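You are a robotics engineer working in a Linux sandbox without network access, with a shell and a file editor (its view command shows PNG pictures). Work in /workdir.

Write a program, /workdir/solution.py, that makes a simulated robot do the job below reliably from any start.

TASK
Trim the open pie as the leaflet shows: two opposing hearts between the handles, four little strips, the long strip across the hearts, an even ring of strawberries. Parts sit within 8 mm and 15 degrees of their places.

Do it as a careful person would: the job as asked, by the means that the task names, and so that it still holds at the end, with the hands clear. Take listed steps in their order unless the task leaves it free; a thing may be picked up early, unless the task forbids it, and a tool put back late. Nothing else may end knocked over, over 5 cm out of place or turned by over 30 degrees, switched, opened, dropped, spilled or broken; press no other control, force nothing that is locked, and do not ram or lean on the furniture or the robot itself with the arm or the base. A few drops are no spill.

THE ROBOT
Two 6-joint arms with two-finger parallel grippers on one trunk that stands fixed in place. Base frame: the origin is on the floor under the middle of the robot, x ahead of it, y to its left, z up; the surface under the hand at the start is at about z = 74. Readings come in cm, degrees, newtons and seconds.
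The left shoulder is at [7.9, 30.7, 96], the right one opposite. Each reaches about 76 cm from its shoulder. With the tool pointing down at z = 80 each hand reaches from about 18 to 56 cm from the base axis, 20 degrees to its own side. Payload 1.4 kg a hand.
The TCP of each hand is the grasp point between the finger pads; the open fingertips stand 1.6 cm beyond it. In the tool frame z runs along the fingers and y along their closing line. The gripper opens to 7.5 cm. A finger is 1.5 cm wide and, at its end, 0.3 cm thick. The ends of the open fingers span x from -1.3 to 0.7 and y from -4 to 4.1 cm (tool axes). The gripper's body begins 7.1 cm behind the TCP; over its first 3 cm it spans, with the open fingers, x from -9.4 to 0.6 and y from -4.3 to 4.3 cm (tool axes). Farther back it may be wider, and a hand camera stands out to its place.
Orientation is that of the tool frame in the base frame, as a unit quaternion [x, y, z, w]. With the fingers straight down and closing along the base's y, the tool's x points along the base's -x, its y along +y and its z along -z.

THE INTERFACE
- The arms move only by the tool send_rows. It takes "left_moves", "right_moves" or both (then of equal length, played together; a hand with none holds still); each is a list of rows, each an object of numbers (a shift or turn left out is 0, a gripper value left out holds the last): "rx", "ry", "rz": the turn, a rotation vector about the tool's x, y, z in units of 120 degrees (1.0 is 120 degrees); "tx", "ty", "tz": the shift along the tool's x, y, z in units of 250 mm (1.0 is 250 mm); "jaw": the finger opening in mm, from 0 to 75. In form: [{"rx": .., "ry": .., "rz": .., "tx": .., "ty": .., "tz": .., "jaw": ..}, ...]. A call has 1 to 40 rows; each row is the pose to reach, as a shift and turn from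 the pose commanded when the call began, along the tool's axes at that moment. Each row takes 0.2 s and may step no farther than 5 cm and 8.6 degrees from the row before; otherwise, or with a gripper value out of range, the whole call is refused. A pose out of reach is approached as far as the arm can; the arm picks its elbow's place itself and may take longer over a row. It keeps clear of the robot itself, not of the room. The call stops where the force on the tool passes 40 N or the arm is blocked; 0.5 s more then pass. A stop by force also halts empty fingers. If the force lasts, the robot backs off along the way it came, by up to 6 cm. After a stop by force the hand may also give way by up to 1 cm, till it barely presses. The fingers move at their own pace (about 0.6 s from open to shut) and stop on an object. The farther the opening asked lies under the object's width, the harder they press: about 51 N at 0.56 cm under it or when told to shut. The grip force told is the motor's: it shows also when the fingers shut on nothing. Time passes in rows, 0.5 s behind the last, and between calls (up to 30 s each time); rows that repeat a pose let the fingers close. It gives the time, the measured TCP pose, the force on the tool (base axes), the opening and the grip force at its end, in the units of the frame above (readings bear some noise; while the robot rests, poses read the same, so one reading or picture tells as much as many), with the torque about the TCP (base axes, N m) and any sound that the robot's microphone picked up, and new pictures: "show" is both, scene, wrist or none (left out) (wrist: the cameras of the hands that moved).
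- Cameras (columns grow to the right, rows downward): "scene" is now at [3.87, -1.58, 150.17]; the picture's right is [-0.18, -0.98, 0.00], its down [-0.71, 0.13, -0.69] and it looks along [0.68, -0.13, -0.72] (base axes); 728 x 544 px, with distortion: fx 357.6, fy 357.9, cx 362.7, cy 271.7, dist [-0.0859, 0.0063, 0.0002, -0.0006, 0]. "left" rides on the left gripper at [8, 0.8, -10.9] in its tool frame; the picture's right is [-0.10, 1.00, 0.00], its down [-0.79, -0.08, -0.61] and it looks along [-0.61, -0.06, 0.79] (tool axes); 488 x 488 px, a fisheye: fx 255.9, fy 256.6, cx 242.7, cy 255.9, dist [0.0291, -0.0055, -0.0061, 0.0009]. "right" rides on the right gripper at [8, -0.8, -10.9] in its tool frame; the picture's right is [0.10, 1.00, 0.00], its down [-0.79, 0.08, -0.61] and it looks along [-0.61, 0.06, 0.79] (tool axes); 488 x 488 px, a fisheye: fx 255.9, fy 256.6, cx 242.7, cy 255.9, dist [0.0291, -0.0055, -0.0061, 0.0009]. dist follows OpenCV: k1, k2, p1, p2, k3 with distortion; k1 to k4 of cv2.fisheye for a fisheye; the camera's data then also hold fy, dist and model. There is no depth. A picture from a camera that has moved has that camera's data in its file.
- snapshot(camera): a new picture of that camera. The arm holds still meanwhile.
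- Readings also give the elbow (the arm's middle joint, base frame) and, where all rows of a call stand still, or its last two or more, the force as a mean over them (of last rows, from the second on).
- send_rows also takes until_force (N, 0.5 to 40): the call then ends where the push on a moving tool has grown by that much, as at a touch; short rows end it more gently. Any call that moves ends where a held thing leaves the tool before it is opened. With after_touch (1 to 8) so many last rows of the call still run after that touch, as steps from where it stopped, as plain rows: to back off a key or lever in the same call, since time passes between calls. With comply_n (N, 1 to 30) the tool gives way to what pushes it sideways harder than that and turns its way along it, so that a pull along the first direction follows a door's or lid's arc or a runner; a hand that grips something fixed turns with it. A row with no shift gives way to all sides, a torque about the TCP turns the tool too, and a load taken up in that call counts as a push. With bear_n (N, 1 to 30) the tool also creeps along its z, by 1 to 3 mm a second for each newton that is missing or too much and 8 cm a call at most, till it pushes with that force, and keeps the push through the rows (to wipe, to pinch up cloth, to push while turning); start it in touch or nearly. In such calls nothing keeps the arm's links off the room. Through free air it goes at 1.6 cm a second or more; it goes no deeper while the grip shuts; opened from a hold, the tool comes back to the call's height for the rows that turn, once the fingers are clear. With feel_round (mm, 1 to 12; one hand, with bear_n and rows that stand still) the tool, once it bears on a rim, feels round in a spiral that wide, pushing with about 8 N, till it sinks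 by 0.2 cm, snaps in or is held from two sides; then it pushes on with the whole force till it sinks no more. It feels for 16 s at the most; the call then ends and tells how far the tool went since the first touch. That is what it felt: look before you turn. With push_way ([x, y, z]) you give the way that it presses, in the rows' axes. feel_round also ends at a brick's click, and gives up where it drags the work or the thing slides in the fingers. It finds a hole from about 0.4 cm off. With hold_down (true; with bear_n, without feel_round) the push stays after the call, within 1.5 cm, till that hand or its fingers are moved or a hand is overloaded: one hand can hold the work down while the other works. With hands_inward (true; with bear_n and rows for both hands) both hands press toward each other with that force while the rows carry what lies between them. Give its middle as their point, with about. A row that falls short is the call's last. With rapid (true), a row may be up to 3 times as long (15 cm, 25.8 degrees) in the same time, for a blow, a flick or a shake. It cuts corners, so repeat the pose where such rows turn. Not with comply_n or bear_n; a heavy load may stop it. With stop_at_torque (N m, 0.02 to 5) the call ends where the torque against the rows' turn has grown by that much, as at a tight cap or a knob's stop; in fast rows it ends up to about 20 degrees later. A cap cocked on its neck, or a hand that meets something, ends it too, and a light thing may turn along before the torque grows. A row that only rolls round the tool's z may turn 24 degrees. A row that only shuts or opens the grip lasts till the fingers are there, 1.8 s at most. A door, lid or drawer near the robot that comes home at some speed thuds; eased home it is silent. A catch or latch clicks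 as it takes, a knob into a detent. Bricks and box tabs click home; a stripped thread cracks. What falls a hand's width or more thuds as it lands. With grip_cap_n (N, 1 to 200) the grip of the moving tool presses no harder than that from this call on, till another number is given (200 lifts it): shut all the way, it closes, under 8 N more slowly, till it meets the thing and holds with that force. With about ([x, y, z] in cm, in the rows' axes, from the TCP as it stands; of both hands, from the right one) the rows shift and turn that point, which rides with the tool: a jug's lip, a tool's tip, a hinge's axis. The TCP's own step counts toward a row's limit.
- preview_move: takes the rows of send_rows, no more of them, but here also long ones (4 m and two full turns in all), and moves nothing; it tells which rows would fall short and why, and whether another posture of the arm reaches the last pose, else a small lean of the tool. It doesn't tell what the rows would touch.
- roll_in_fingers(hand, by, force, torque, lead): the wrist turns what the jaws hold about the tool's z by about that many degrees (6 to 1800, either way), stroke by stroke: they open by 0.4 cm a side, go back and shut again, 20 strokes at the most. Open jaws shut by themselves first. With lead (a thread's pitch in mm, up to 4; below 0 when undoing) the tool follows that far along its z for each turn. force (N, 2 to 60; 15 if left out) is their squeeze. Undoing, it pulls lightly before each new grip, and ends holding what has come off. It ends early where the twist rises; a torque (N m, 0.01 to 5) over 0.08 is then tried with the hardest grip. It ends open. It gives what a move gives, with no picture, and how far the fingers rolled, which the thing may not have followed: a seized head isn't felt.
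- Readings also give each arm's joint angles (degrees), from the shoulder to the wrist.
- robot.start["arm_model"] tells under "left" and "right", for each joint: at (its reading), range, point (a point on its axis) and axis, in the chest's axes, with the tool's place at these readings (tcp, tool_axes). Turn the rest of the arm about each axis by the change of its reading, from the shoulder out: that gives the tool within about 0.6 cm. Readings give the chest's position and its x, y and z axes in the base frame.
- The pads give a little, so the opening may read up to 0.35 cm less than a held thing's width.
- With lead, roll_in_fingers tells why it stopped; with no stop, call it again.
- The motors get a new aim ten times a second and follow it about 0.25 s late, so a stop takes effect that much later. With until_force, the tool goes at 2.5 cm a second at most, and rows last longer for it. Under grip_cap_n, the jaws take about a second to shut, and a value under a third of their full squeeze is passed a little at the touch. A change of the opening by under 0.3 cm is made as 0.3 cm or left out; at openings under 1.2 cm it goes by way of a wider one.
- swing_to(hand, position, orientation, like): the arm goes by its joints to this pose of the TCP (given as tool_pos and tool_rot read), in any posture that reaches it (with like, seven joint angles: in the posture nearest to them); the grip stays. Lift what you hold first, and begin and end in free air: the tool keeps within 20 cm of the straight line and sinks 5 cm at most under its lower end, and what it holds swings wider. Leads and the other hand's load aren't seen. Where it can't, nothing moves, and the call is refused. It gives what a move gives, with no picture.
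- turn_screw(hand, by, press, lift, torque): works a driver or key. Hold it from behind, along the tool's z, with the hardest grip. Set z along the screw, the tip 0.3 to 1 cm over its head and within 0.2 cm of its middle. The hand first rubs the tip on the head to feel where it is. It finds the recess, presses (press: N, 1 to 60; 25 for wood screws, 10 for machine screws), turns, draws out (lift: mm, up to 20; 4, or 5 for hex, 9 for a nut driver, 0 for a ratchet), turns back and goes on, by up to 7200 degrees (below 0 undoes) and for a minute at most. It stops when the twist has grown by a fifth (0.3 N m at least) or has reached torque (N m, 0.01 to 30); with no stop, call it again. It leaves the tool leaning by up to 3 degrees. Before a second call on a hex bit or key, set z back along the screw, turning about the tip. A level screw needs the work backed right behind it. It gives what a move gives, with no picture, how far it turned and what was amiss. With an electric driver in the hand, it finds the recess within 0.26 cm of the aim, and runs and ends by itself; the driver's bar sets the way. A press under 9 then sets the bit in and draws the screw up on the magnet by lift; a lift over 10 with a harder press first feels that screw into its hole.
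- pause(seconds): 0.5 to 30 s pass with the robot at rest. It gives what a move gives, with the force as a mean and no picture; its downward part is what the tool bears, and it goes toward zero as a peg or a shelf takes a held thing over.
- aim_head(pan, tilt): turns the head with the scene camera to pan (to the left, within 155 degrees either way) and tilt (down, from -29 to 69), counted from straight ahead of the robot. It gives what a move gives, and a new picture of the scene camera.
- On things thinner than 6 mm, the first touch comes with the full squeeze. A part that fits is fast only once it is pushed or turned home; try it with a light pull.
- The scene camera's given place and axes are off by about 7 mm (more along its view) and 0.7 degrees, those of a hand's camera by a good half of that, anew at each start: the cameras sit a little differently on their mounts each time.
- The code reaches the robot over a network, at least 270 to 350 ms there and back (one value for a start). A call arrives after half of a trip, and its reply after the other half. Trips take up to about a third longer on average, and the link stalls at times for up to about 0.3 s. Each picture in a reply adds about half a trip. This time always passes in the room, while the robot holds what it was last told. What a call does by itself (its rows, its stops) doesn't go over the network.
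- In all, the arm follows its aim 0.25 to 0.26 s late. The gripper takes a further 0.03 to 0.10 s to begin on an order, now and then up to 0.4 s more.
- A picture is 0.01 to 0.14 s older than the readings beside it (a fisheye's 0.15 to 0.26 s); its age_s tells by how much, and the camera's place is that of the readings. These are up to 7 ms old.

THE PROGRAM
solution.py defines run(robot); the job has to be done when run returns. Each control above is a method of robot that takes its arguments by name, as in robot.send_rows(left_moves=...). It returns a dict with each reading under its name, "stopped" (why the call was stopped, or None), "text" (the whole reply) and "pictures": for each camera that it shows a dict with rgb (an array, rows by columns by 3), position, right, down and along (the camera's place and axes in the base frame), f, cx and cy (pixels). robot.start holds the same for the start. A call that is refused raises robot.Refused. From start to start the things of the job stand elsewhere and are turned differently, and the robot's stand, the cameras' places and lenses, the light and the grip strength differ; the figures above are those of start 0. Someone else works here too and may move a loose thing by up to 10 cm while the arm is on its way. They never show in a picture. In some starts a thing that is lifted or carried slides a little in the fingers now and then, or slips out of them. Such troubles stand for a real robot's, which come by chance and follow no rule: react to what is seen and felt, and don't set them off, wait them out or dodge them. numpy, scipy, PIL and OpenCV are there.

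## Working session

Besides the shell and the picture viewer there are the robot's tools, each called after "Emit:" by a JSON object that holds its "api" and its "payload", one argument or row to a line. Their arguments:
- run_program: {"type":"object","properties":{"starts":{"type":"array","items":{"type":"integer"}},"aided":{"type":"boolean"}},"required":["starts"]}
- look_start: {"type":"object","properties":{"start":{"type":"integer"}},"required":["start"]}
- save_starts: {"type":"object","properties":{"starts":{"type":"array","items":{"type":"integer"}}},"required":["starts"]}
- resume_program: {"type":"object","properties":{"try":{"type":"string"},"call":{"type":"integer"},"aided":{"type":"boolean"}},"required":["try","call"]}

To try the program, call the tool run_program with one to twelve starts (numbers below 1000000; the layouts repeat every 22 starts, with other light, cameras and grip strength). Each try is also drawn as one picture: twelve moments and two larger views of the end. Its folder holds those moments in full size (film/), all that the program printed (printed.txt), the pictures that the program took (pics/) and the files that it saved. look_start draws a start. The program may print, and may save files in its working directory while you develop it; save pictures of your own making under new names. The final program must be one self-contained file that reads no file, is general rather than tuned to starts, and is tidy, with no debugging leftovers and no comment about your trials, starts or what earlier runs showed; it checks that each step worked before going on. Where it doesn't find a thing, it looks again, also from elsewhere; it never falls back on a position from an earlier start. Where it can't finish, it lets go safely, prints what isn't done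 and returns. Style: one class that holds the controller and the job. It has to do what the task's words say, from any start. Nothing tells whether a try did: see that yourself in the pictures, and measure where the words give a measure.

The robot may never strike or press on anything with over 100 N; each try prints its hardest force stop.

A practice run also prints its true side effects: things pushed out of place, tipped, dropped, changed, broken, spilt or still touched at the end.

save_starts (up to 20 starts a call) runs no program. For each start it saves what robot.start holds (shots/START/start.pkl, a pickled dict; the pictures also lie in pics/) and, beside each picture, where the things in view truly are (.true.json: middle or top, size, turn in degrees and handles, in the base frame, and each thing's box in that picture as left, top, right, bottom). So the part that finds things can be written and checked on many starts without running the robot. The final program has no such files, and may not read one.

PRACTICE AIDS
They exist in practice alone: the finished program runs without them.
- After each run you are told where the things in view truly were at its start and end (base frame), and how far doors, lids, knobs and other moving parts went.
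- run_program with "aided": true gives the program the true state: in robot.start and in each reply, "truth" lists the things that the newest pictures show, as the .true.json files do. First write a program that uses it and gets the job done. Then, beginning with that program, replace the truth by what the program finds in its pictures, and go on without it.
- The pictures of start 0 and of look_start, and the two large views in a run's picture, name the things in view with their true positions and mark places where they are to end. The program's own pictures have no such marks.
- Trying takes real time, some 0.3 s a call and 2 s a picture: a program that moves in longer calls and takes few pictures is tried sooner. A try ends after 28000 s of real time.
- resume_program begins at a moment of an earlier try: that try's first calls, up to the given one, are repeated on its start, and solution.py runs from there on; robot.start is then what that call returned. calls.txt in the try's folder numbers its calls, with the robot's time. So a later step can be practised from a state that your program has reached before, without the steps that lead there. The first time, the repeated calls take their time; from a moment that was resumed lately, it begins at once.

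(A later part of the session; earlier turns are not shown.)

```bash
cd /workdir && cat src/p5_job.py
```

```text
    # ---- Handling the parts ----

    def pick(self, move):
        """Take a thing in the planned hold, steering by the hand's camera."""
        hand, thing, hold = move.hand, move.thing, move.hold

        def target():
            pose = max(alike(thing.kind, self.pose(thing)), key=lambda pose: np.sum(pose[:3, :3] * move.start[:3, :3]))
            change = unrigid(inverse(move.start) @ pose)
            if thing.lost or length(change[:3]) > 1.5 or length(change[3:]) > 20:
                raise Trouble(f"a {thing.kind} is not where it was")
            return pose @ hold.tool

        def cost(jaw):
            return self.pose_costs(hand, target()[None], jaw, self.heights([thing]))[0]

        self.make_way_for(hand)
        jaw = hold.jaw + WIDER * (cost(hold.jaw + WIDER) < cost(hold.jaw) + 0.5)
        self.hover(hand, target(), jaw=jaw)
        if not np.isfinite(cost(jaw - 0.3)):
            raise Trouble(f"there is no room to take a {thing.kind} this way")
        self.come_down(hand, target, 2.5 if thing.kind == "berry" else 1.5)
        if not (self.pinch_berry if thing.kind == "berry" else self.pinch_pastry)(hand, hold):
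            self.suppose(thing, self.pose(thing), [0.5, 0.5, 0.05, 0.3, 0.3, 10.0])
            thing.lost = True
            self.set_jaw(hand, jaw)
            raise Trouble(f"the fingers did not get a {thing.kind} properly")
        seat = rigid(unrigid(inverse(self.tool_pose(hand)) @ target()) * [1, 0, 1, 0, 1, 0]) @ inverse(hold.tool)
        squashed = apply(seat, SHAPES[thing.kind]) * [1, min(self.jaw(hand) / hold.width, 1), 1]
        self.arms[hand].held = Record(thing=thing, hold=hold, seat=seat, shape=apply(inverse(seat), squashed),
                                      source=target() @ inverse(hold.tool))
        self.suppose(thing, seat, SEATED, hand)
        thing.place = None
        self.rise(hand, look=True)

    def check_grip(self, hand):
        held = self.arms[hand].held
        if self.grip_force(hand) < 0.45:
            self.let_go(hand, spread=(1.5, 30.0))
            held.thing.lost = True
            raise Trouble(f"a {held.thing.kind} slipped out of the fingers")

    def let_go(self, hand, spread=(0.3, 5.0)):
        held = self.arms[hand].held
        pose, self.arms[hand].held = self.pose(held.thing), None
        self.suppose_resting(held.thing, pose[:3, 3], self.yaw(held.thing, pose),
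                             held.thing.kind == "berry" and pose[Z, Z] < 0.8, spread)
        self.set_jaw(hand, held.hold.jaw)

    def put(self, hand, goal):
        """Set the held thing down in a pose, steering by the hand's camera. A pose on the pie rides with it."""
        held, pie, on_pie = self.arms[hand].held, self.pose(self.pie), self.on_pie(goal[:3, 3])

        def target():
            self.check_grip(hand)
            wanted = self.pose(self.pie) @ inverse(pie) @ goal if on_pie else goal
            if on_pie and (self.pie.lost or length(wanted[:3, 3] - goal[:3, 3]) > 2.0):
                raise Trouble("the pie is not where it was")
            if clearance(apply(wanted, 0.7 * SHAPES[held.thing.kind]), self.heights()[0]) < -0.2:
                raise Trouble(f"there is no room to put down a {held.thing.kind}")
            tool, seat = wanted @ held.hold.tool, self.local_pose(held.thing)
            if held.thing.kind != "berry":
                tool = turn(Z, -unrigid(tool @ seat @ inverse(wanted))[3 + Z]) @ tool
            return raised(shift(wanted[:3, 3] - (tool @ seat)[:3, 3]) @ tool, 0.05)

        self.hover(hand, target())
        self.come_down(hand, target, 1.2)
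        self.let_go(hand)
        self.rise(hand, look=True)

    def put_away(self, hand):
        """Set the held thing down on the easiest free spot, or else where it came from."""
        held = self.arms[hand].held
        leans = (0.0, RIGHTING_LEAN, LYING_TILT) if held.thing.kind == "berry" else (0.0,)
        poses = np.vstack([self.free_spots(held.thing, lean).reshape(-1, 4, 4) for lean in leans] + [held.source[None]])
        costs = self.pose_costs(hand, poses @ held.hold.tool, held.hold.jaw, self.heights())
        costs += 0.02 * length(poses[:, :3, 3] - self.position(held.thing))
        costs[-1] = 100.0
        self.put(hand, poses[np.argmin(costs)])

    def put_below(self, hand):
        """Set the held thing down on whatever is under it."""
        thing, tool = self.arms[hand].held.thing, self.tool_pose(hand)
        points = np.vstack([apply(tool, np.vstack(hand_points(self.jaw(hand)))), apply(self.pose(thing), SHAPES[thing.kind])])
        try:
            self.reach(hand, raised(tool, 0.2 - clearance(points, self.heights()[0])))
        finally:
            self.let_go(hand, spread=(1.5, 30.0))

    def recover(self, hand):
        """After trouble: get the hand up and empty."""
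        for put_down in (self.put_away, self.put_away, self.put_below, None):
            try:
                if self.arms[hand].held:
                    self.check_grip(hand)
                tips = apply(self.tool_pose(hand), hand_points(self.jaw(hand))[0])
                if clearance(tips, self.heights()[0]) < HOVER / 2:
                    self.rise(hand, look=True)
                if not self.arms[hand].held:
                    return
                put_down(hand)
            except (Trouble, self.robot.Refused) as trouble:
                print("Trouble:", trouble)

    def draw_nearer(self, move):
        """Slide a berry toward the robot under a light touch; the soft arm gives way by what it is sent too low."""
        hand, berry, start = move.hand, move.thing, self.position(move.thing)

        def target():
            if berry.lost or length(self.position(berry) - start) > 1.5:
                raise Trouble("a berry is not where it was")
            return shift(self.position(berry)) @ move.tool

        self.make_way_for(hand)
        self.hover(hand, target(), jaw=3.0)
        self.reach(hand, raised(target(), 2.0), look=True)
        self.reach(hand, raised(target(), 0.7), jaw=0.0)
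        pressed = raised(target(), -1.8)
        self.reach(hand, pressed)
        self.suppose_resting(berry, start + 0.7 * move.way[:3, 3], self.yaw(berry), self.is_lying(berry))
        berry.lost = True
        self.send({hand: self.line(hand, move.way @ pressed)}, pace=0.2)
        self.reach(hand, raised(self.tool_pose(hand), 3.0))
        self.rise(hand, look=True, jaw=4.0)
        if berry.lost or length(self.position(berry) - start) < 1.0:
            raise Trouble("a berry did not come nearer")

    def carry_out(self, move):
        try:
            if move.hold is None:
                self.draw_nearer(move)
            else:
                self.pick(move)
                self.put(move.hand, move.goal)
        except (Trouble, self.robot.Refused) as trouble:
            print("Trouble:", trouble)
            move.thing.setbacks += 1
            self.recover(move.hand)

    # ---- Sliding the pie ----

    def pie_frame(self):
        """The pie's pose with y along its handles and x away from the robot."""
        return max(self.pose(self.pie) @ turn(Z, np.array([90.0, 270.0])), key=lambda pose: pose[X, X])

    def hooks(self, distance):
        """Poses in the pie's frame in which the shut fingers stand behind the handles, to pull it that far."""
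        frame, hooks = self.pie_frame(), {}
        maps = self.heights(without=[part for part in self.parts if not self.is_on_pie(part)])
        steepest = 54.0 if min(self.reaches(frame[:3, 3])) < 51 else 66.0
        inward, tilt, depth = combinations(np.arange(0.0, 50.0, 8.0), np.arange(38.0, steepest, 3.0), [0.7, 0.2])
        along = frame @ shift(np.linspace(0.0, 1.0, 5)[:, None, None] * [-distance - HOOK_GAP, 0, 0])
        body, boards = hand_points(0.0)[1], cv2.dilate(self.ground, disc(MARGINS[1] / CELL))
        for hand in HANDS:
            tools = (shift([3.05 + HOOK_GAP, SIDE[hand] * 14.5, HANDLE - TABLE - 0.2])
                     @ hand_turn(-SIDE[hand] * inward, tilt) @ shift(np.c_[0 * depth - 0.7, 0 * depth, depth]))
            costs = sum(self.awkwardness(hand, raised(along[[0, -1]] @ tools, above)).sum(0) for above in (0.0, HOVER))
            room = np.minimum(clearance(apply(frame @ tools, body), maps[0]),
                              clearance(apply(along @ tools, body), boards).min(0) - 0.3)
            costs += np.where(room < -0.15, np.inf, (inward / 30) ** 2 - 6 * depth + np.maximum(tilt - 53, 0) / 2)
            if not np.isfinite(costs.min()):
                return None
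            hooks[hand] = tools[np.argmin(costs)]
        return hooks

    def is_on_pie(self, part):
        return part.origin is not None and self.on_pie(self.position(part))

    def swept(self, distance, hooks):
        """The points that the pie, and the hands that pull it, pass through."""
        pie = [revolved([(0.0, 11.2), (1.6, 12.1), (3.2, 12.9)], 90), apply(turn(Z, 90), np.vstack(HANDLE_SHAPES))]
        hands = [apply(hook, np.vstack(hand_points(0.0))) for hook in hooks.values()]
        along = self.pie_frame() @ shift(np.linspace(0.2, 1.0, 30)[:, None] * [-distance, 0, 0])
        return np.vstack([*apply(along, np.vstack(pie + hands)), apply(self.pie_frame(), np.vstack(hands))])

    def in_the_way(self, distance, hooks):
        swept = self.swept(distance, hooks)
        return [part for part in self.resting() if not part.lost and not self.is_on_pie(part)
                and clearance(swept, self.heights(only=[part])[1]) < 0.3]

    def slide_pie(self, distance):
        """Pull the pie toward the robot, with a finger behind each handle."""
        hooks = self.hooks(distance)
        for hand in HANDS:
            self.hover(hand, self.pie_frame() @ hooks[hand], jaw=3.0)
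            self.set_jaw(hand, 0.0)
        if self.pie.lost or self.in_the_way(distance, hooks):
            raise Trouble("the pie's way is not clear")
        for hand in HANDS:
            self.come_down(hand, lambda: self.pie_frame() @ hooks[hand], 3.0)
        frame, before = self.pie_frame(), self.pose(self.pie)
        try:
            self.drag(frame, hooks, distance + HOOK_GAP)
        finally:
            done = max(-self.hook_shifts(frame, hooks)[:, X].mean() - HOOK_GAP, 0.0)
            self.suppose(self.pie, shift(-done * frame[:3, X]) @ before, [1.0, 1.0, 0.02, 0.02, 0.02, 5.0])
            self.take_along(before)
            for clear in ([0.0, 0.0, 0.0], HOOK_GAP * frame[:3, X], [0.0, 0.0, HOVER]):
                self.send({hand: self.line(hand, shift(clear) @ self.tool_pose(hand)) for hand in HANDS}, pace=0.5)
        for hand in HANDS:
            self.reach(hand, raised(self.tool_pose(hand), 3.0), jaw=4.0, look=True)

    def hook_shifts(self, frame, hooks):
        return np.array([(inverse(frame) @ self.tool_pose(hand) - hooks[hand])[:3, 3] for hand in HANDS])

    def drag(self, frame, hooks, distance):
        """Pull in short steps, each with just the force that it takes. A finger that rides up bears down."""
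        forces, got, rise, step, stalls = np.zeros(2), np.zeros(2), np.zeros(2), HOOK_GAP, 0
        while got.mean() < distance - 0.5 and stalls < 3 and rise.max() < 1.8:
            aims = np.minimum(0.7 * got + 0.3 * got.mean() + step, distance)
            pushes = -np.c_[forces, np.zeros(2), 2.0 * np.maximum(rise - 0.5, 0)] @ frame[:3, :3].T
            self.send({hand: self.line(hand, frame @ shift([-aim, 0, 0]) @ hooks[hand]) for hand, aim in zip(HANDS, aims)},
                      pace=0.25, pushes=dict(zip(HANDS, pushes)))
            before, (got, _, rise) = got, self.hook_shifts(frame, hooks).T * [[-1], [1], [1]]
            progress = np.mean(got - before)
            stalls = (stalls + 1) * (progress < 0.3 and forces.max() == PULL_FORCE)
            forces = np.clip(forces + np.clip(3.0 * (aims - got), -1.5, 2.0), 0.0, PULL_FORCE)
            step = np.clip(2.0 * progress, 0.8, 2.0)

    def pull_needed(self):
        """How far the pie should come so that both hands can work all over it, as far as the boards allow."""
        frame = self.pie_frame()
        boards = cv2.dilate(self.ground, disc(1.2 / CELL))
        for distance in np.arange(28.0):
            middle, further = apply(frame, np.array([[-distance, 0, 0], [-distance - 1, 0, 0]]))
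            front = further[:2] + circle(11.0, 72)[20:53]
            if max(self.reaches(middle)) < 52 or further[X] < 41 or boards[cells(front)].max() > TABLE + 0.1:
                break
        return next((pull for pull in (distance, min(distance, 5.0)) if pull > 3 and self.hooks(pull)), 0.0)

    def fetch_pie(self):
        """Bring the pie within easy reach, after clearing its way."""
        for _ in range(16):
            self.keep_track()
            distance = 0.0 if self.pie.lost else self.pull_needed()
            if not distance:
                break
            hooks, lane = self.hooks(distance), np.zeros(MAP_SHAPE, np.uint8)
            draw(lane, self.swept(distance, hooks), 1)
            self.reserved, blockers = lane > 0, self.in_the_way(distance, hooks)
            try:
                if blockers:
                    move = self.move_aside(blockers)
                    if move is None:
                        break
                    self.carry_out(move)
                else:
                    self.slide_pie(distance)
            except (Trouble, self.robot.Refused) as trouble:
                print("Trouble:", trouble)
                for hand in HANDS:
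                    self.recover(hand)
        self.reserved[:] = False

    # ---- The job ----

    def goals(self, index):
        """The poses that are right for a place of the design."""
        kind, along, across, yaw = DESIGN[index]
        pie = self.pose(self.pie)
        floor = FILLING + PASTRY_THICKNESS * (kind == "long strip")
        return alike(kind, resting_pose(kind, (pie @ [along, across, 0, 1])[:2], floor, bearing(pie[:3, X]) + yaw))

    def miss(self, part, index):
        """How far a part is from a place: in cm, and in degrees."""
        errors = unrigid(inverse(self.goals(index)) @ self.pose(part))
        return length(errors[0, :3]), (90.0 * self.is_lying(part) if part.kind == "berry" else length(errors[:, 3:]).min())

    def open_places(self):
        """Match the parts that lie right with their places, and give the places that are left, in their order."""
        for part in self.resting():
            slack, part.place = 1.0 + 0.4 * (part.place is not None or part.setbacks > 2), None
            for index in (index for index, (kind, *_) in enumerate(DESIGN) if kind == part.kind and not part.lost):
                distance, angle = self.miss(part, index)
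                if distance < 0.45 * slack and angle < 8.0 * slack:
                    part.place = index
        places = set(range(len(DESIGN))) - {part.place for part in self.parts}
        kinds = [kind for kind, *_ in DESIGN]
        return sorted(places, key=lambda index: (kinds.index(kinds[index]), -self.goals(index)[0, X, 3]))

    def next_move(self, places):
        """The move that best serves the first of the open places, or another of its kind."""
        kind = DESIGN[places[0]][0]
        loose = [part for part in self.resting() if part.place is None and not part.lost]
        parts = [part for part in loose if part.kind == kind]
        strays = [part for part in loose if self.is_on_pie(part)]
        if any(part.kind != kind for part in strays):
            return self.move_aside(strays)
        parts = strays or parts
        far = [part for part in parts if kind == "berry" and min(self.reaches(self.position(part))) > FAR]
        standing = [part for part in parts if not self.is_lying(part) and part not in far]
        places = [index for index in places if DESIGN[index][0] == kind]
        if strays:
            places.sort(key=lambda index: self.miss(strays[0], index)[0])
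        for leans in ([0.0], [-10.0, 10.0]) if kind.endswith("strip") else ([0.0],):
            for index in places[:3] if standing else ():
                goals = (self.goals(index)[:, None] @ turn(X, np.array(leans))).reshape(-1, 4, 4)
                move = self.best_move(standing, lambda part: raised(goals, leans[-1] / 100))
                if move:
                    return move
        lying = [part for part in parts if self.is_lying(part)]
        move = self.best_move(lying, lambda part: self.free_spots(part, RIGHTING_LEAN)[:, 0])
        for berry in () if move else far:
            if berry.setbacks % 4 < 3 and not self.is_lying(berry):
                move = move or self.plan_stroke(berry)
        if move is None:
            neighbours = [other for other in loose if other not in parts
                          and any(length(self.position(other) - self.position(part)) < 8 for part in parts)]
            move = self.move_aside([part for part in parts + neighbours if part.setbacks < 8])
            for berry in far:
                move = move or berry.setbacks < 8 and self.plan_stroke(berry)
            if move:
                move.thing.setbacks += 1
        return move

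    def trim(self):
        """Fill the open places one by one, until a last look finds them all filled."""
        checked, searches = False, 0
        for _ in range(70):
            self.keep_track()
            places = self.open_places()
            move = self.next_move(places) if places and not self.pie.lost else None
            if move:
                self.carry_out(move)
                checked = False
            elif not places and not checked:
                self.inspect()
                checked = True
            elif places and searches < 4:
                kind = DESIGN[places[0]][0]
                self.look_closely([part for part in self.resting() if part.kind == kind and part.place is None])
                self.search()
                searches += 1
            else:
                break

    def inspect(self):
        middle = self.position(self.pie) + [0, 0, FILLING - TABLE]
        for twist in (-30.0, 30.0):
            self.look_at(self.nearer_hand(middle), middle, twist)

    def run(self):
        try:
            self.get_bearings()
            self.fetch_pie()
            self.trim()
        except (Trouble, self.robot.Refused) as trouble:
            print("Trouble:", trouble)
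        for hand in HANDS:
            self.recover(hand)
        self.park()
        left = range(len(DESIGN)) if self.pie.origin is None else self.open_places()
        print("Not done: " + ", ".join(DESIGN[index][0] for index in left) if left else "The pie is trimmed.")


def run(robot):
    PieTrimmer(robot).run()
```

```bash
cd /workdir && cat src/p4_plan.py && cat dev/build.py dev/devlog.py dev/xv9.py
```

```text
    # ---- Planning ----

    def heights(self, without=(), only=None):
        """Maps of how high things stand, each grown by one of the MARGINS."""
        heights = np.where(self.clutter, np.float32(CLUTTER), self.ground) if only is None else 0 * self.ground
        if only is None and self.pie.origin is not None:
            pie = self.pose(self.pie)
            for shape, top in ((HANDLE_SHAPES[0], HANDLE), (HANDLE_SHAPES[1], HANDLE), (SHAPES["pie"], CRUST),
                               (revolved([(0.0, 11.4)], 48), CRUST - 0.4), (revolved([(0.0, 11.0)], 48), FILLING)):
                draw(heights, apply(pie, shape), top)
        parts = [part for part in (self.resting() if only is None else only) if part not in without and not part.lost]
        for points in sorted((apply(self.pose(part), SHAPES[part.kind]) for part in parts), key=lambda p: p[:, Z].max()):
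            draw(heights, points, points[:, Z].max())
        return [cv2.dilate(heights, disc(margin / CELL)) for margin in MARGINS]

    def awkwardness(self, hand, tools):
        """A cost for each tool pose, from the joints' nearness to their ends; infinite if out of reach."""
        q = self.joints_for(hand, tools)
        room = np.minimum(q - JOINT_LOW, JOINT_HIGH - q)
        room[..., 2] = np.minimum(room[..., 2], q[..., 2] + self.arm_errors(hand, self.state)[1][2] - STRAIGHTEST - 0.1)
        tilt = np.degrees(np.arccos(np.clip(-tools[..., Z, Z], -1, 1)))
        costs = 1.5 * np.sum(np.maximum(1 - room / JOINT_COMFORT, 0) ** 2, -1) + (tilt / 45) ** 2 + (q[..., 5] / 180) ** 2
        platform = length(np.maximum(apply(tools, HAND_CORNERS)[..., ::2] - PLATFORM_EDGE, 0)).min(-1) - PLATFORM_ROOM
        return np.where(np.minimum(room.min(-1), platform) > 0, costs + np.maximum(1 - platform / 3, 0), np.inf)

    def pose_costs(self, hand, tools, jaw, maps):
        """How hard it is for the hand to come down to each of these poses; infinite where it can't."""
        costs = self.awkwardness(hand, tools)
        able = np.isfinite(costs)
        if able.any():
            ends, body = (apply(tools[able], points) for points in hand_points(jaw))
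            blocked = (clearance(ends, maps[0]) < -0.1) | (clearance(body, maps[2]) < 0.25)
            tight = (0.7 * (clearance(ends, maps[1]) < -0.1) + 0.2 * (clearance(ends, maps[2]) < -0.1)
                     + np.maximum(1.5 - clearance(body, maps[2]), 0))
            above = np.minimum(self.awkwardness(hand, backed(tools[able], HOVER)),
                               self.awkwardness(hand, backed(tools[able], HOVER / 2)) + 2.0)
            costs[able] = np.where(blocked, np.inf, np.maximum(costs[able], above) + tight)
        return costs

    def hold_costs(self, hand, holds, poses, maps):
        """The cost of each hold for each of a thing's poses."""
        return np.array([hold.cost + self.pose_costs(hand, poses @ hold.tool, hold.jaw, maps) for hold in holds])

    def free_spots(self, thing, lean):
        """Poses in which a thing could be put down for a while: by spot, by turn, and all those alike."""
        taken = self.heights(without=[thing])[0] > BOARD + 0.1
        edges = cv2.morphologyEx(self.ground, cv2.MORPH_GRADIENT, disc(1)) > 0
        room = CELL * ndimage.distance_transform_edt(self.table & ~taken & ~self.reserved)
        level = CELL * ndimage.distance_transform_edt(~edges)
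        size = length(SHAPES[thing.kind][:, :2]).max()
        spots = np.c_[tuple(combinations(np.arange(31.0, 62.0, 3.5), np.arange(-58.0, 45.0, 3.5)))]
        spots = spots[(room[cells(spots)] > size + 2.8) & (level[cells(spots)] > size + 1.0)]
        spots = spots[np.argsort(length(spots - self.position(thing)[:2]))][::len(spots) // 60 + 1]
        yaws = np.arange(0, 360 if lean else SYMMETRY[thing.kind], 15.0)
        poses = np.array([resting_pose(thing.kind, spot, self.ground[cells(spot)], yaws, lean) for spot in spots])
        poses = poses.reshape(-1, 4, 4)
        return poses[:, None] if lean else alike(thing.kind, poses)

    def plan(self, thing, goals, relay=False, holds=None):
        """The best move that brings a thing to one of the goals or, with relay, to a spot on the way there."""
        lying = self.is_lying(thing)
        holds, maps = holds or holds_for(thing.kind, lying), self.heights(without=[thing])
        starts, ends = alike(thing.kind, self.pose(thing)), goals[None]
        take = {hand: self.hold_costs(hand, holds, starts, maps) for hand in HANDS}
        if not goals.size or not np.isfinite(list(take.values())).any():
            return None
        if relay:
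            ends = self.free_spots(thing, LYING_TILT * lying)
        put = {hand: np.full((len(holds),) + ends.shape[:2], np.inf) for hand in HANDS}
        onward = np.full(len(ends), np.inf if relay else 0.0)
        for hand in HANDS if ends.size else ():
            finish = self.hold_costs(hand, holds, goals, maps).min(1) if relay else np.full(len(holds), np.inf)
            useful = np.flatnonzero(np.isfinite(np.minimum(take[hand].min(1), finish)))
            if len(useful):
                put[hand][useful] = self.hold_costs(hand, [holds[k] for k in useful], ends, maps)
            onward = np.minimum(onward, (put[hand].min(2) + finish[:, None]).min(0) + RELAY_COST)
        outlying = np.min(self.reaches(ends[..., :3, 3]), 0) - 46.0
        carry = 0.015 * length(ends[..., :3, 3] - self.position(thing)) + 0.06 * np.maximum(outlying, 0)
        variety = min(thing.setbacks, 3) * np.random.default_rng(thing.setbacks).random(len(holds))
        best = None
        for hand in HANDS if ends.size else ():
            costs = (take[hand].min(1) + variety)[:, None, None] + put[hand] + onward[:, None] + carry
            k, end, like = np.unravel_index(np.argmin(costs), costs.shape)
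            if np.isfinite(costs[k, end, like]) and (best is None or costs[k, end, like] + thing.setbacks < best.cost):
                best = Record(thing=thing, hand=hand, hold=holds[k], start=starts[np.argmin(take[hand][k])],
                              goal=ends[end, like], cost=costs[k, end, like] + thing.setbacks)
        return best

    def best_move(self, things, goals_of):
        """The easiest move that brings one of the things to its goals, or nearer to them."""
        moves = [self.plan(thing, goals_of(thing)) for thing in things]
        cheapest = min((move.cost for move in moves if move), default=np.inf)
        for thing in sorted(things, key=lambda thing: thing.setbacks) if cheapest > RELAY_COST + 2 else ():
            moves.append(self.plan(thing, goals_of(thing), relay=True))
            if moves[-1]:
                break
        return min(filter(None, moves), key=lambda move: move.cost, default=None)

    def plan_stroke(self, berry):
        """The best way to draw a far berry nearer, with the side of the shut fingers laid on its top."""
        spot, points = self.position(berry), apply(self.pose(berry), SHAPES["berry"])
        hand, top = self.nearer_hand(spot), points[points[:, Z] > points[:, Z].max() - 0.05].mean(0)
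        aside, tilt, side, beyond, stroke = combinations(np.arange(-30, 31, 5), [66, 69, 72], [-1, 1],
                                                         [0.7, 1.2, 2.0], [2.5, 5.0])
        heading, maps = bearing(spot - arm_base(hand)) + aside, self.heights(without=[berry])
        tools = (shift(top) @ hand_turn(heading, tilt, 90.0 * side)
                 @ shift(np.c_[0 * side + 0.1, side * (0.3 + 0.26 * beyond), beyond - 1.6]))
        ways = shift(-stroke[:, None] * turn(Z, heading)[:, :3, X])
        costs = np.maximum(*(self.pose_costs(hand, poses, 0.0, maps) for poses in (tools, ways @ tools)))
        costs[clearance(apply(ways, points), maps[0]) < -0.3] = np.inf
        costs += abs(aside) / 20 - beyond - stroke / 2
        best = np.argmin(costs)
        if np.isfinite(costs[best]):
            return Record(thing=berry, hand=hand, hold=None, tool=shift(-spot) @ tools[best], way=ways[best])
        return None

    def move_aside(self, things):
        """The easiest move that takes one of the things to a free spot; for a berry any hold will do."""
        for thing in sorted(things, key=lambda thing: (thing.setbacks, self.position(thing)[X])):
            spots = self.free_spots(thing, LYING_TILT * self.is_lying(thing)).reshape(-1, 4, 4)
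            move = self.plan(thing, spots)
            if move is None and thing.kind == "berry":
                holds = rough_holds(self.is_lying(thing))
                costs = self.hold_costs(self.nearer_hand(self.position(thing)), holds,
                                        alike("berry", self.pose(thing)), self.heights(without=[thing]))
                move = self.plan(thing, spots, holds=[holds[k] for k in np.argsort(costs.min(1))[:20]])
            if move:
                return move
        return None
import sys,glob
core=''.join(open(f).read() for f in sorted(glob.glob('/workdir/src/p?_*.py')))
mode=sys.argv[1] if len(sys.argv)>1 else 'dev'
if mode!='final':
    core+='\nVERBOSE, STOP = %r, %r\n'%('v' in sys.argv[2:],mode)+open('/workdir/dev/devlog.py').read()
if mode.startswith('x'):
    core+=open('/workdir/dev/%s.py'%mode).read()
compile(core,'solution.py','exec')
open('/workdir/solution.py','w').write(core); print(mode,len(core.splitlines()),'lines')


import pickle, time, traceback, os
LIMIT, SEARCHES = 2200, 8
np.set_printoptions(precision=2, suppress=True, linewidth=200)
NAME = {'thick pastry heart': 'heart', 'little pastry strip': 'little strip', 'long pastry strip': 'long strip', 'hulled strawberry': 'berry', 'open strawberry pie': 'pie'}


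def plain(x):
    if isinstance(x, Record):
        return {'__rec__': id(x), **{k: plain(v) for k, v in x.__dict__.items()}}
    if isinstance(x, dict):
        return {k: plain(v) for k, v in x.items()}
    if isinstance(x, list):
        return [plain(v) for v in x]
    return x


class Dev(PieTrimmer):
    n = 0
    stage = ''
    maps = None

    def say(self, *a):
        print('%3d %5.1f' % (self.n, self.reading['t']), *a, flush=True)

    def name(self, t):
        return 'pie' if t is self.pie else '%s%d' % (t.kind.replace(' ', '_'), self.parts.index(t))

    def call(self, control, **a):
        self.n += 1
        if self.reading['t'] > LIMIT:
            raise TimeoutError('dev time limit')
        super().call(control, **a)
        self.calls = getattr(self, 'calls', [])
        self.calls.append(dict(n=self.n, control=control, stage=self.stage, cmd={h: self.arms[h].command.copy() for h in HANDS}, hands=[h for h in HANDS if h + '_moves' in a],
                               r={k: v for k, v in self.reading.items() if k != 'pictures'}))
        if self.reading['stopped']:
            self.say('STOPPED', self.reading['stopped'])

    def dump(self, name):
        d = {k: v for k, v in self.__dict__.items() if k not in ('robot', 'calls', 'ground', 'table', 'clutter', 'reserved', 'maps')}
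        d['reading'] = dict(self.reading, pictures={c: {k: v for k, v in p.items() if k != 'rgb'} for c, p in self.reading['pictures'].items()})
        d['maps'] = [cv2.imencode('.png', m.astype(np.uint8))[1] for m in (self.ground > 74.1, self.table, self.clutter, self.reserved)]
        pickle.dump(plain(d), open(name, 'wb'))

    def study(self, view):
        self.dump('s%03d_%s.pkl' % (self.n, view.camera))
        before = [t.lost for t in (self.pie, *self.parts)]
        cam = self.camera_pose(view)
        t0 = time.process_time()
        super().study(view)
        now = self.camera_pose(view)
        ch = [('-' if t.lost else '+') + self.name(t) for t, b in zip((self.pie, *self.parts), before) if t.lost != b]
        held = view.camera != 'scene' and self.arms[view.camera].held
        self.say('   look', view.camera, self.stage, '%.1fs' % (time.process_time() - t0), 'cam', unrigid(inverse(cam) @ now), 'seen', sum(t.seen == self.looks for t in self.parts), 'pie' * (self.pie.seen == self.looks), *ch,
                 *(('held', held.thing.seen == self.looks, self.state[held.thing.slots]) if held else ()))

    def truth_of(self, t):
        T = [x for x in self.reading.get('truth') or [] if NAME.get(x['name']) == t.kind]
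        if T:
            x = min(T, key=lambda x: length(self.position(t)[:2] - x['centre'][:2]))
            return 'true %s yaw %s tilt %s' % (x['centre'], x['yaw'], x['tilt'])
        return ''

    def reach(self, hand, pose, **o):
        super().reach(hand, pose, **o)
        if VERBOSE:
            self.say('      reach err', self.tool_pose(hand)[:3, 3] - pose[:3, 3], unrigid(inverse(pose) @ self.tool_pose(hand))[3:], 'F', self.reading[hand + '_ft_force'])

    def settle(self, hand, pose):
        super().settle(hand, pose)
        self.say('     settled', self.tool_pose(hand)[:3, 3] - pose[:3, 3])

    def set_jaw(self, hand, jaw, **o):
        b = self.jaw(hand)
        super().set_jaw(hand, jaw, **o)
        self.grips = getattr(self, 'grips', []) + ['%d>%d/%d' % (b * 100 + .5, self.jaw(hand) * 100 + .5, self.grip_force(hand) * 10 + .5)]

    def pinch_berry(self, *a):
        self.grips = []
        ok = super().pinch_berry(*a)
        self.say('     grip', ok, *self.grips)
        return ok

    def pinch_pastry(self, hand, *a):
        self.grips = []
        ok = super().pinch_pastry(hand, *a)
        self.say('     grip', ok, *self.grips, self.jaw(hand), self.grip_force(hand))
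        return ok

    def pick(self, m):
        tool = m.start @ m.hold.tool
        tilt = lambda p: np.degrees(np.arccos(-p[2, 2]))
        self.say('PICK', self.name(m.thing), m.hand, 'cost %.1f' % m.cost, 'at', m.start[:3, 3], 'lying' * int(m.start[2, 2] < .8), 'to', m.goal[:3, 3], 'tilt %.0f/%.0f' % (tilt(tool), tilt(m.goal @ m.hold.tool)), 'slant %.2f' % tool[2, 1], 'w %.2f' % m.hold.width, 'jaw %.1f' % m.hold.jaw, 'q', self.joints_for(m.hand, tool).round())
        self.stage = 'pick'
        super().pick(m)

    def draw_nearer(self, m):
        self.say('RAKE', self.name(m.thing), self.position(m.thing), 'r %.1f' % min(self.reaches(self.position(m.thing))), 'lying' * int(self.is_lying(m.thing)), m.way[:3, 3])
        self.stage = 'rake'
        super().draw_nearer(m)
        self.say('RAKED', self.position(m.thing), 'r %.1f' % min(self.reaches(self.position(m.thing))), 'lying' * int(self.is_lying(m.thing)))

    def put(self, hand, goal):
        t = self.arms[hand].held.thing
        self.stage = 'put'
        super().put(hand, goal)
        i = min((i for i, d in enumerate(DESIGN) if d[0] == t.kind), key=lambda i: self.miss(t, i)[0])
        self.say('PUT', self.name(t), 'seen' if t.seen == self.looks else 'LOST' if t.lost else 'UNSEEN', self.position(t), 'yaw %.0f' % self.yaw(t), 'lying' * int(self.is_lying(t)), 'off', self.position(t) - goal[:3, 3], 'miss %d %.2f %.0f' % (i, *self.miss(t, i)) if self.is_on_pie(t) else '', self.truth_of(t))
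        self.stage = ''

    def slide_pie(self, d):
        self.say('SLIDE', d, self.position(self.pie), self.yaw(self.pie))
        self.stage = 'slide'
        super().slide_pie(d)
        self.stage = ''
        self.say('SLID', self.position(self.pie), self.yaw(self.pie), self.pie.lost, self.truth_of(self.pie))

    def send(self, paths, **o):
        super().send(paths, **o)
        if o.get('pushes'):
            self.say('      loaded', *[(self.tool_pose(h)[:3, 3], (self.arms[h].command - self.joints(h)).round(1), o['pushes'][h].round(1)) for h in paths])

    def search(self):
        self.say('SEARCH', *[self.name(t) for t in self.missing()])
        self.searches = getattr(self, 'searches', 0) + 1
        if self.searches > SEARCHES:
            raise TimeoutError('dev search limit')
        super().search()

    def world(self):
        for t in (self.pie, *self.parts):
            self.say('  ', self.name(t), 'LOST' * t.lost, *((self.position(t), 'yaw %.0f' % self.yaw(t), 'lying' * int(self.is_lying(t)), t.place, '%.2f %.0f' % self.miss(t, t.place) if t.place is not None else '') if t.origin is not None else ()))

    def get_bearings(self):
        super().get_bearings()
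        self.world()
        self.dump('world.pkl')
        if STOP == 'bearings':
            raise Trouble('stop')

    def fetch_pie(self):
        super().fetch_pie()
        if STOP == 'fetch':
            raise Trouble('stop')

    def run(self):
        t0 = time.time()
        try:
            super().run()
        except Exception:
            print(traceback.format_exc())
        self.world()
        self.dump('end.pkl')
        pickle.dump(self.calls, open('calls.pkl', 'wb'))
        print('real %.0f s, cpu %.0f s' % (time.time() - t0, time.process_time()))


def run(robot):
    import contextlib, sys
    with open('log.txt', 'w') as f, contextlib.redirect_stdout(f):
        Dev(robot).run()
    L = open('log.txt').read().splitlines()
    print('\n'.join(x[:110] for x in L if x.startswith(('Trouble', 'Not done', 'The pie', 'real', 'Traceback')))[-900:])


class Dev(Dev):
    def G(self, hand, rows):
        t = self.reading['t']
        self.call('send_rows', **{hand + '_moves': [{'jaw': 10.0 * j} for j in rows]}, show='none')
        self.note_arrival(hand, self.arms[hand].command, np.zeros(6))
        return [self.reading['t'] - t, self.jaw(hand), self.grip_force(hand), bool(self.reading['stopped'])]

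    def trials(self, hand, w, i):
        D = {1.1: [0.07] * 16 + [0.14] * 6, 1.4: [0.09] * 12 + [0.17] * 8}.get(w, [0.04] * 4 + [0.12] * 8 + [0.2] * 6 + [0.28] * 4)
        for d in D:
            self.G(hand, [w + 0.9])
            a = self.G(hand, [w + 0.3 - d])
            m = self.jaw(hand)
            b = self.G(hand, [m - 0.32] + [max(m - 0.16, 1.16)] * 2)
            self.call('pause', seconds=1.0)
            self.data.append([i, w, d] + a + b + [self.jaw(hand), self.grip_force(hand)])
        self.G(hand, [w + 0.9])

    def fetch_pie(self):
        self.data = []
        K = lambda k: [p for p in self.resting() if p.kind == k and not p.lost]
        H, S = K('heart'), K('little strip')
        B = sorted(K('berry'), key=lambda p: abs(min(self.reaches(self.position(p))) - 40))
        B = [b for b in B if self.is_lying(b)][:1] + [b for b in B if not self.is_lying(b)][:2]
        for i, (thing, w) in enumerate(zip(K('long strip') + H + S[:3] + B, (1.1, 4.23, 4.23, 1.4, 3.6, 1.4, 2.79, 2.79, 2.79))):
            holds = [h for h in holds_for(thing.kind, self.is_lying(thing)) if h.width == w]
            starts, maps = alike(thing.kind, self.pose(thing)), self.heights([thing])
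            hand = self.nearer_hand(self.position(thing))
            costs = self.hold_costs(hand, holds, starts, maps)
            k, s = np.unravel_index(np.argmin(costs), costs.shape)
            if not np.isfinite(costs[k, s]):
                continue
            hold, start = holds[k], starts[s]
            target = lambda: max(alike(thing.kind, self.pose(thing)), key=lambda pose: np.sum(pose[:3, :3] * start[:3, :3])) @ hold.tool
            try:
                self.make_way_for(hand)
                self.hover(hand, target(), jaw=hold.jaw + 0.4)
                self.come_down(hand, target, 1.5)
                self.say('PART', i, self.name(thing), self.position(thing), self.is_lying(thing))
                self.trials(hand, w, i)
                self.rise(hand, look=True)
            except Trouble as e:
                print('Trouble', e)
                self.recover(hand)
            np.save('grip.npy', np.array(self.data, float))
        raise Trouble('stop')


def run(robot):
    import contextlib
    with open('log.txt', 'w') as f, contextlib.redirect_stdout(f):
        Dev(robot).run()
```

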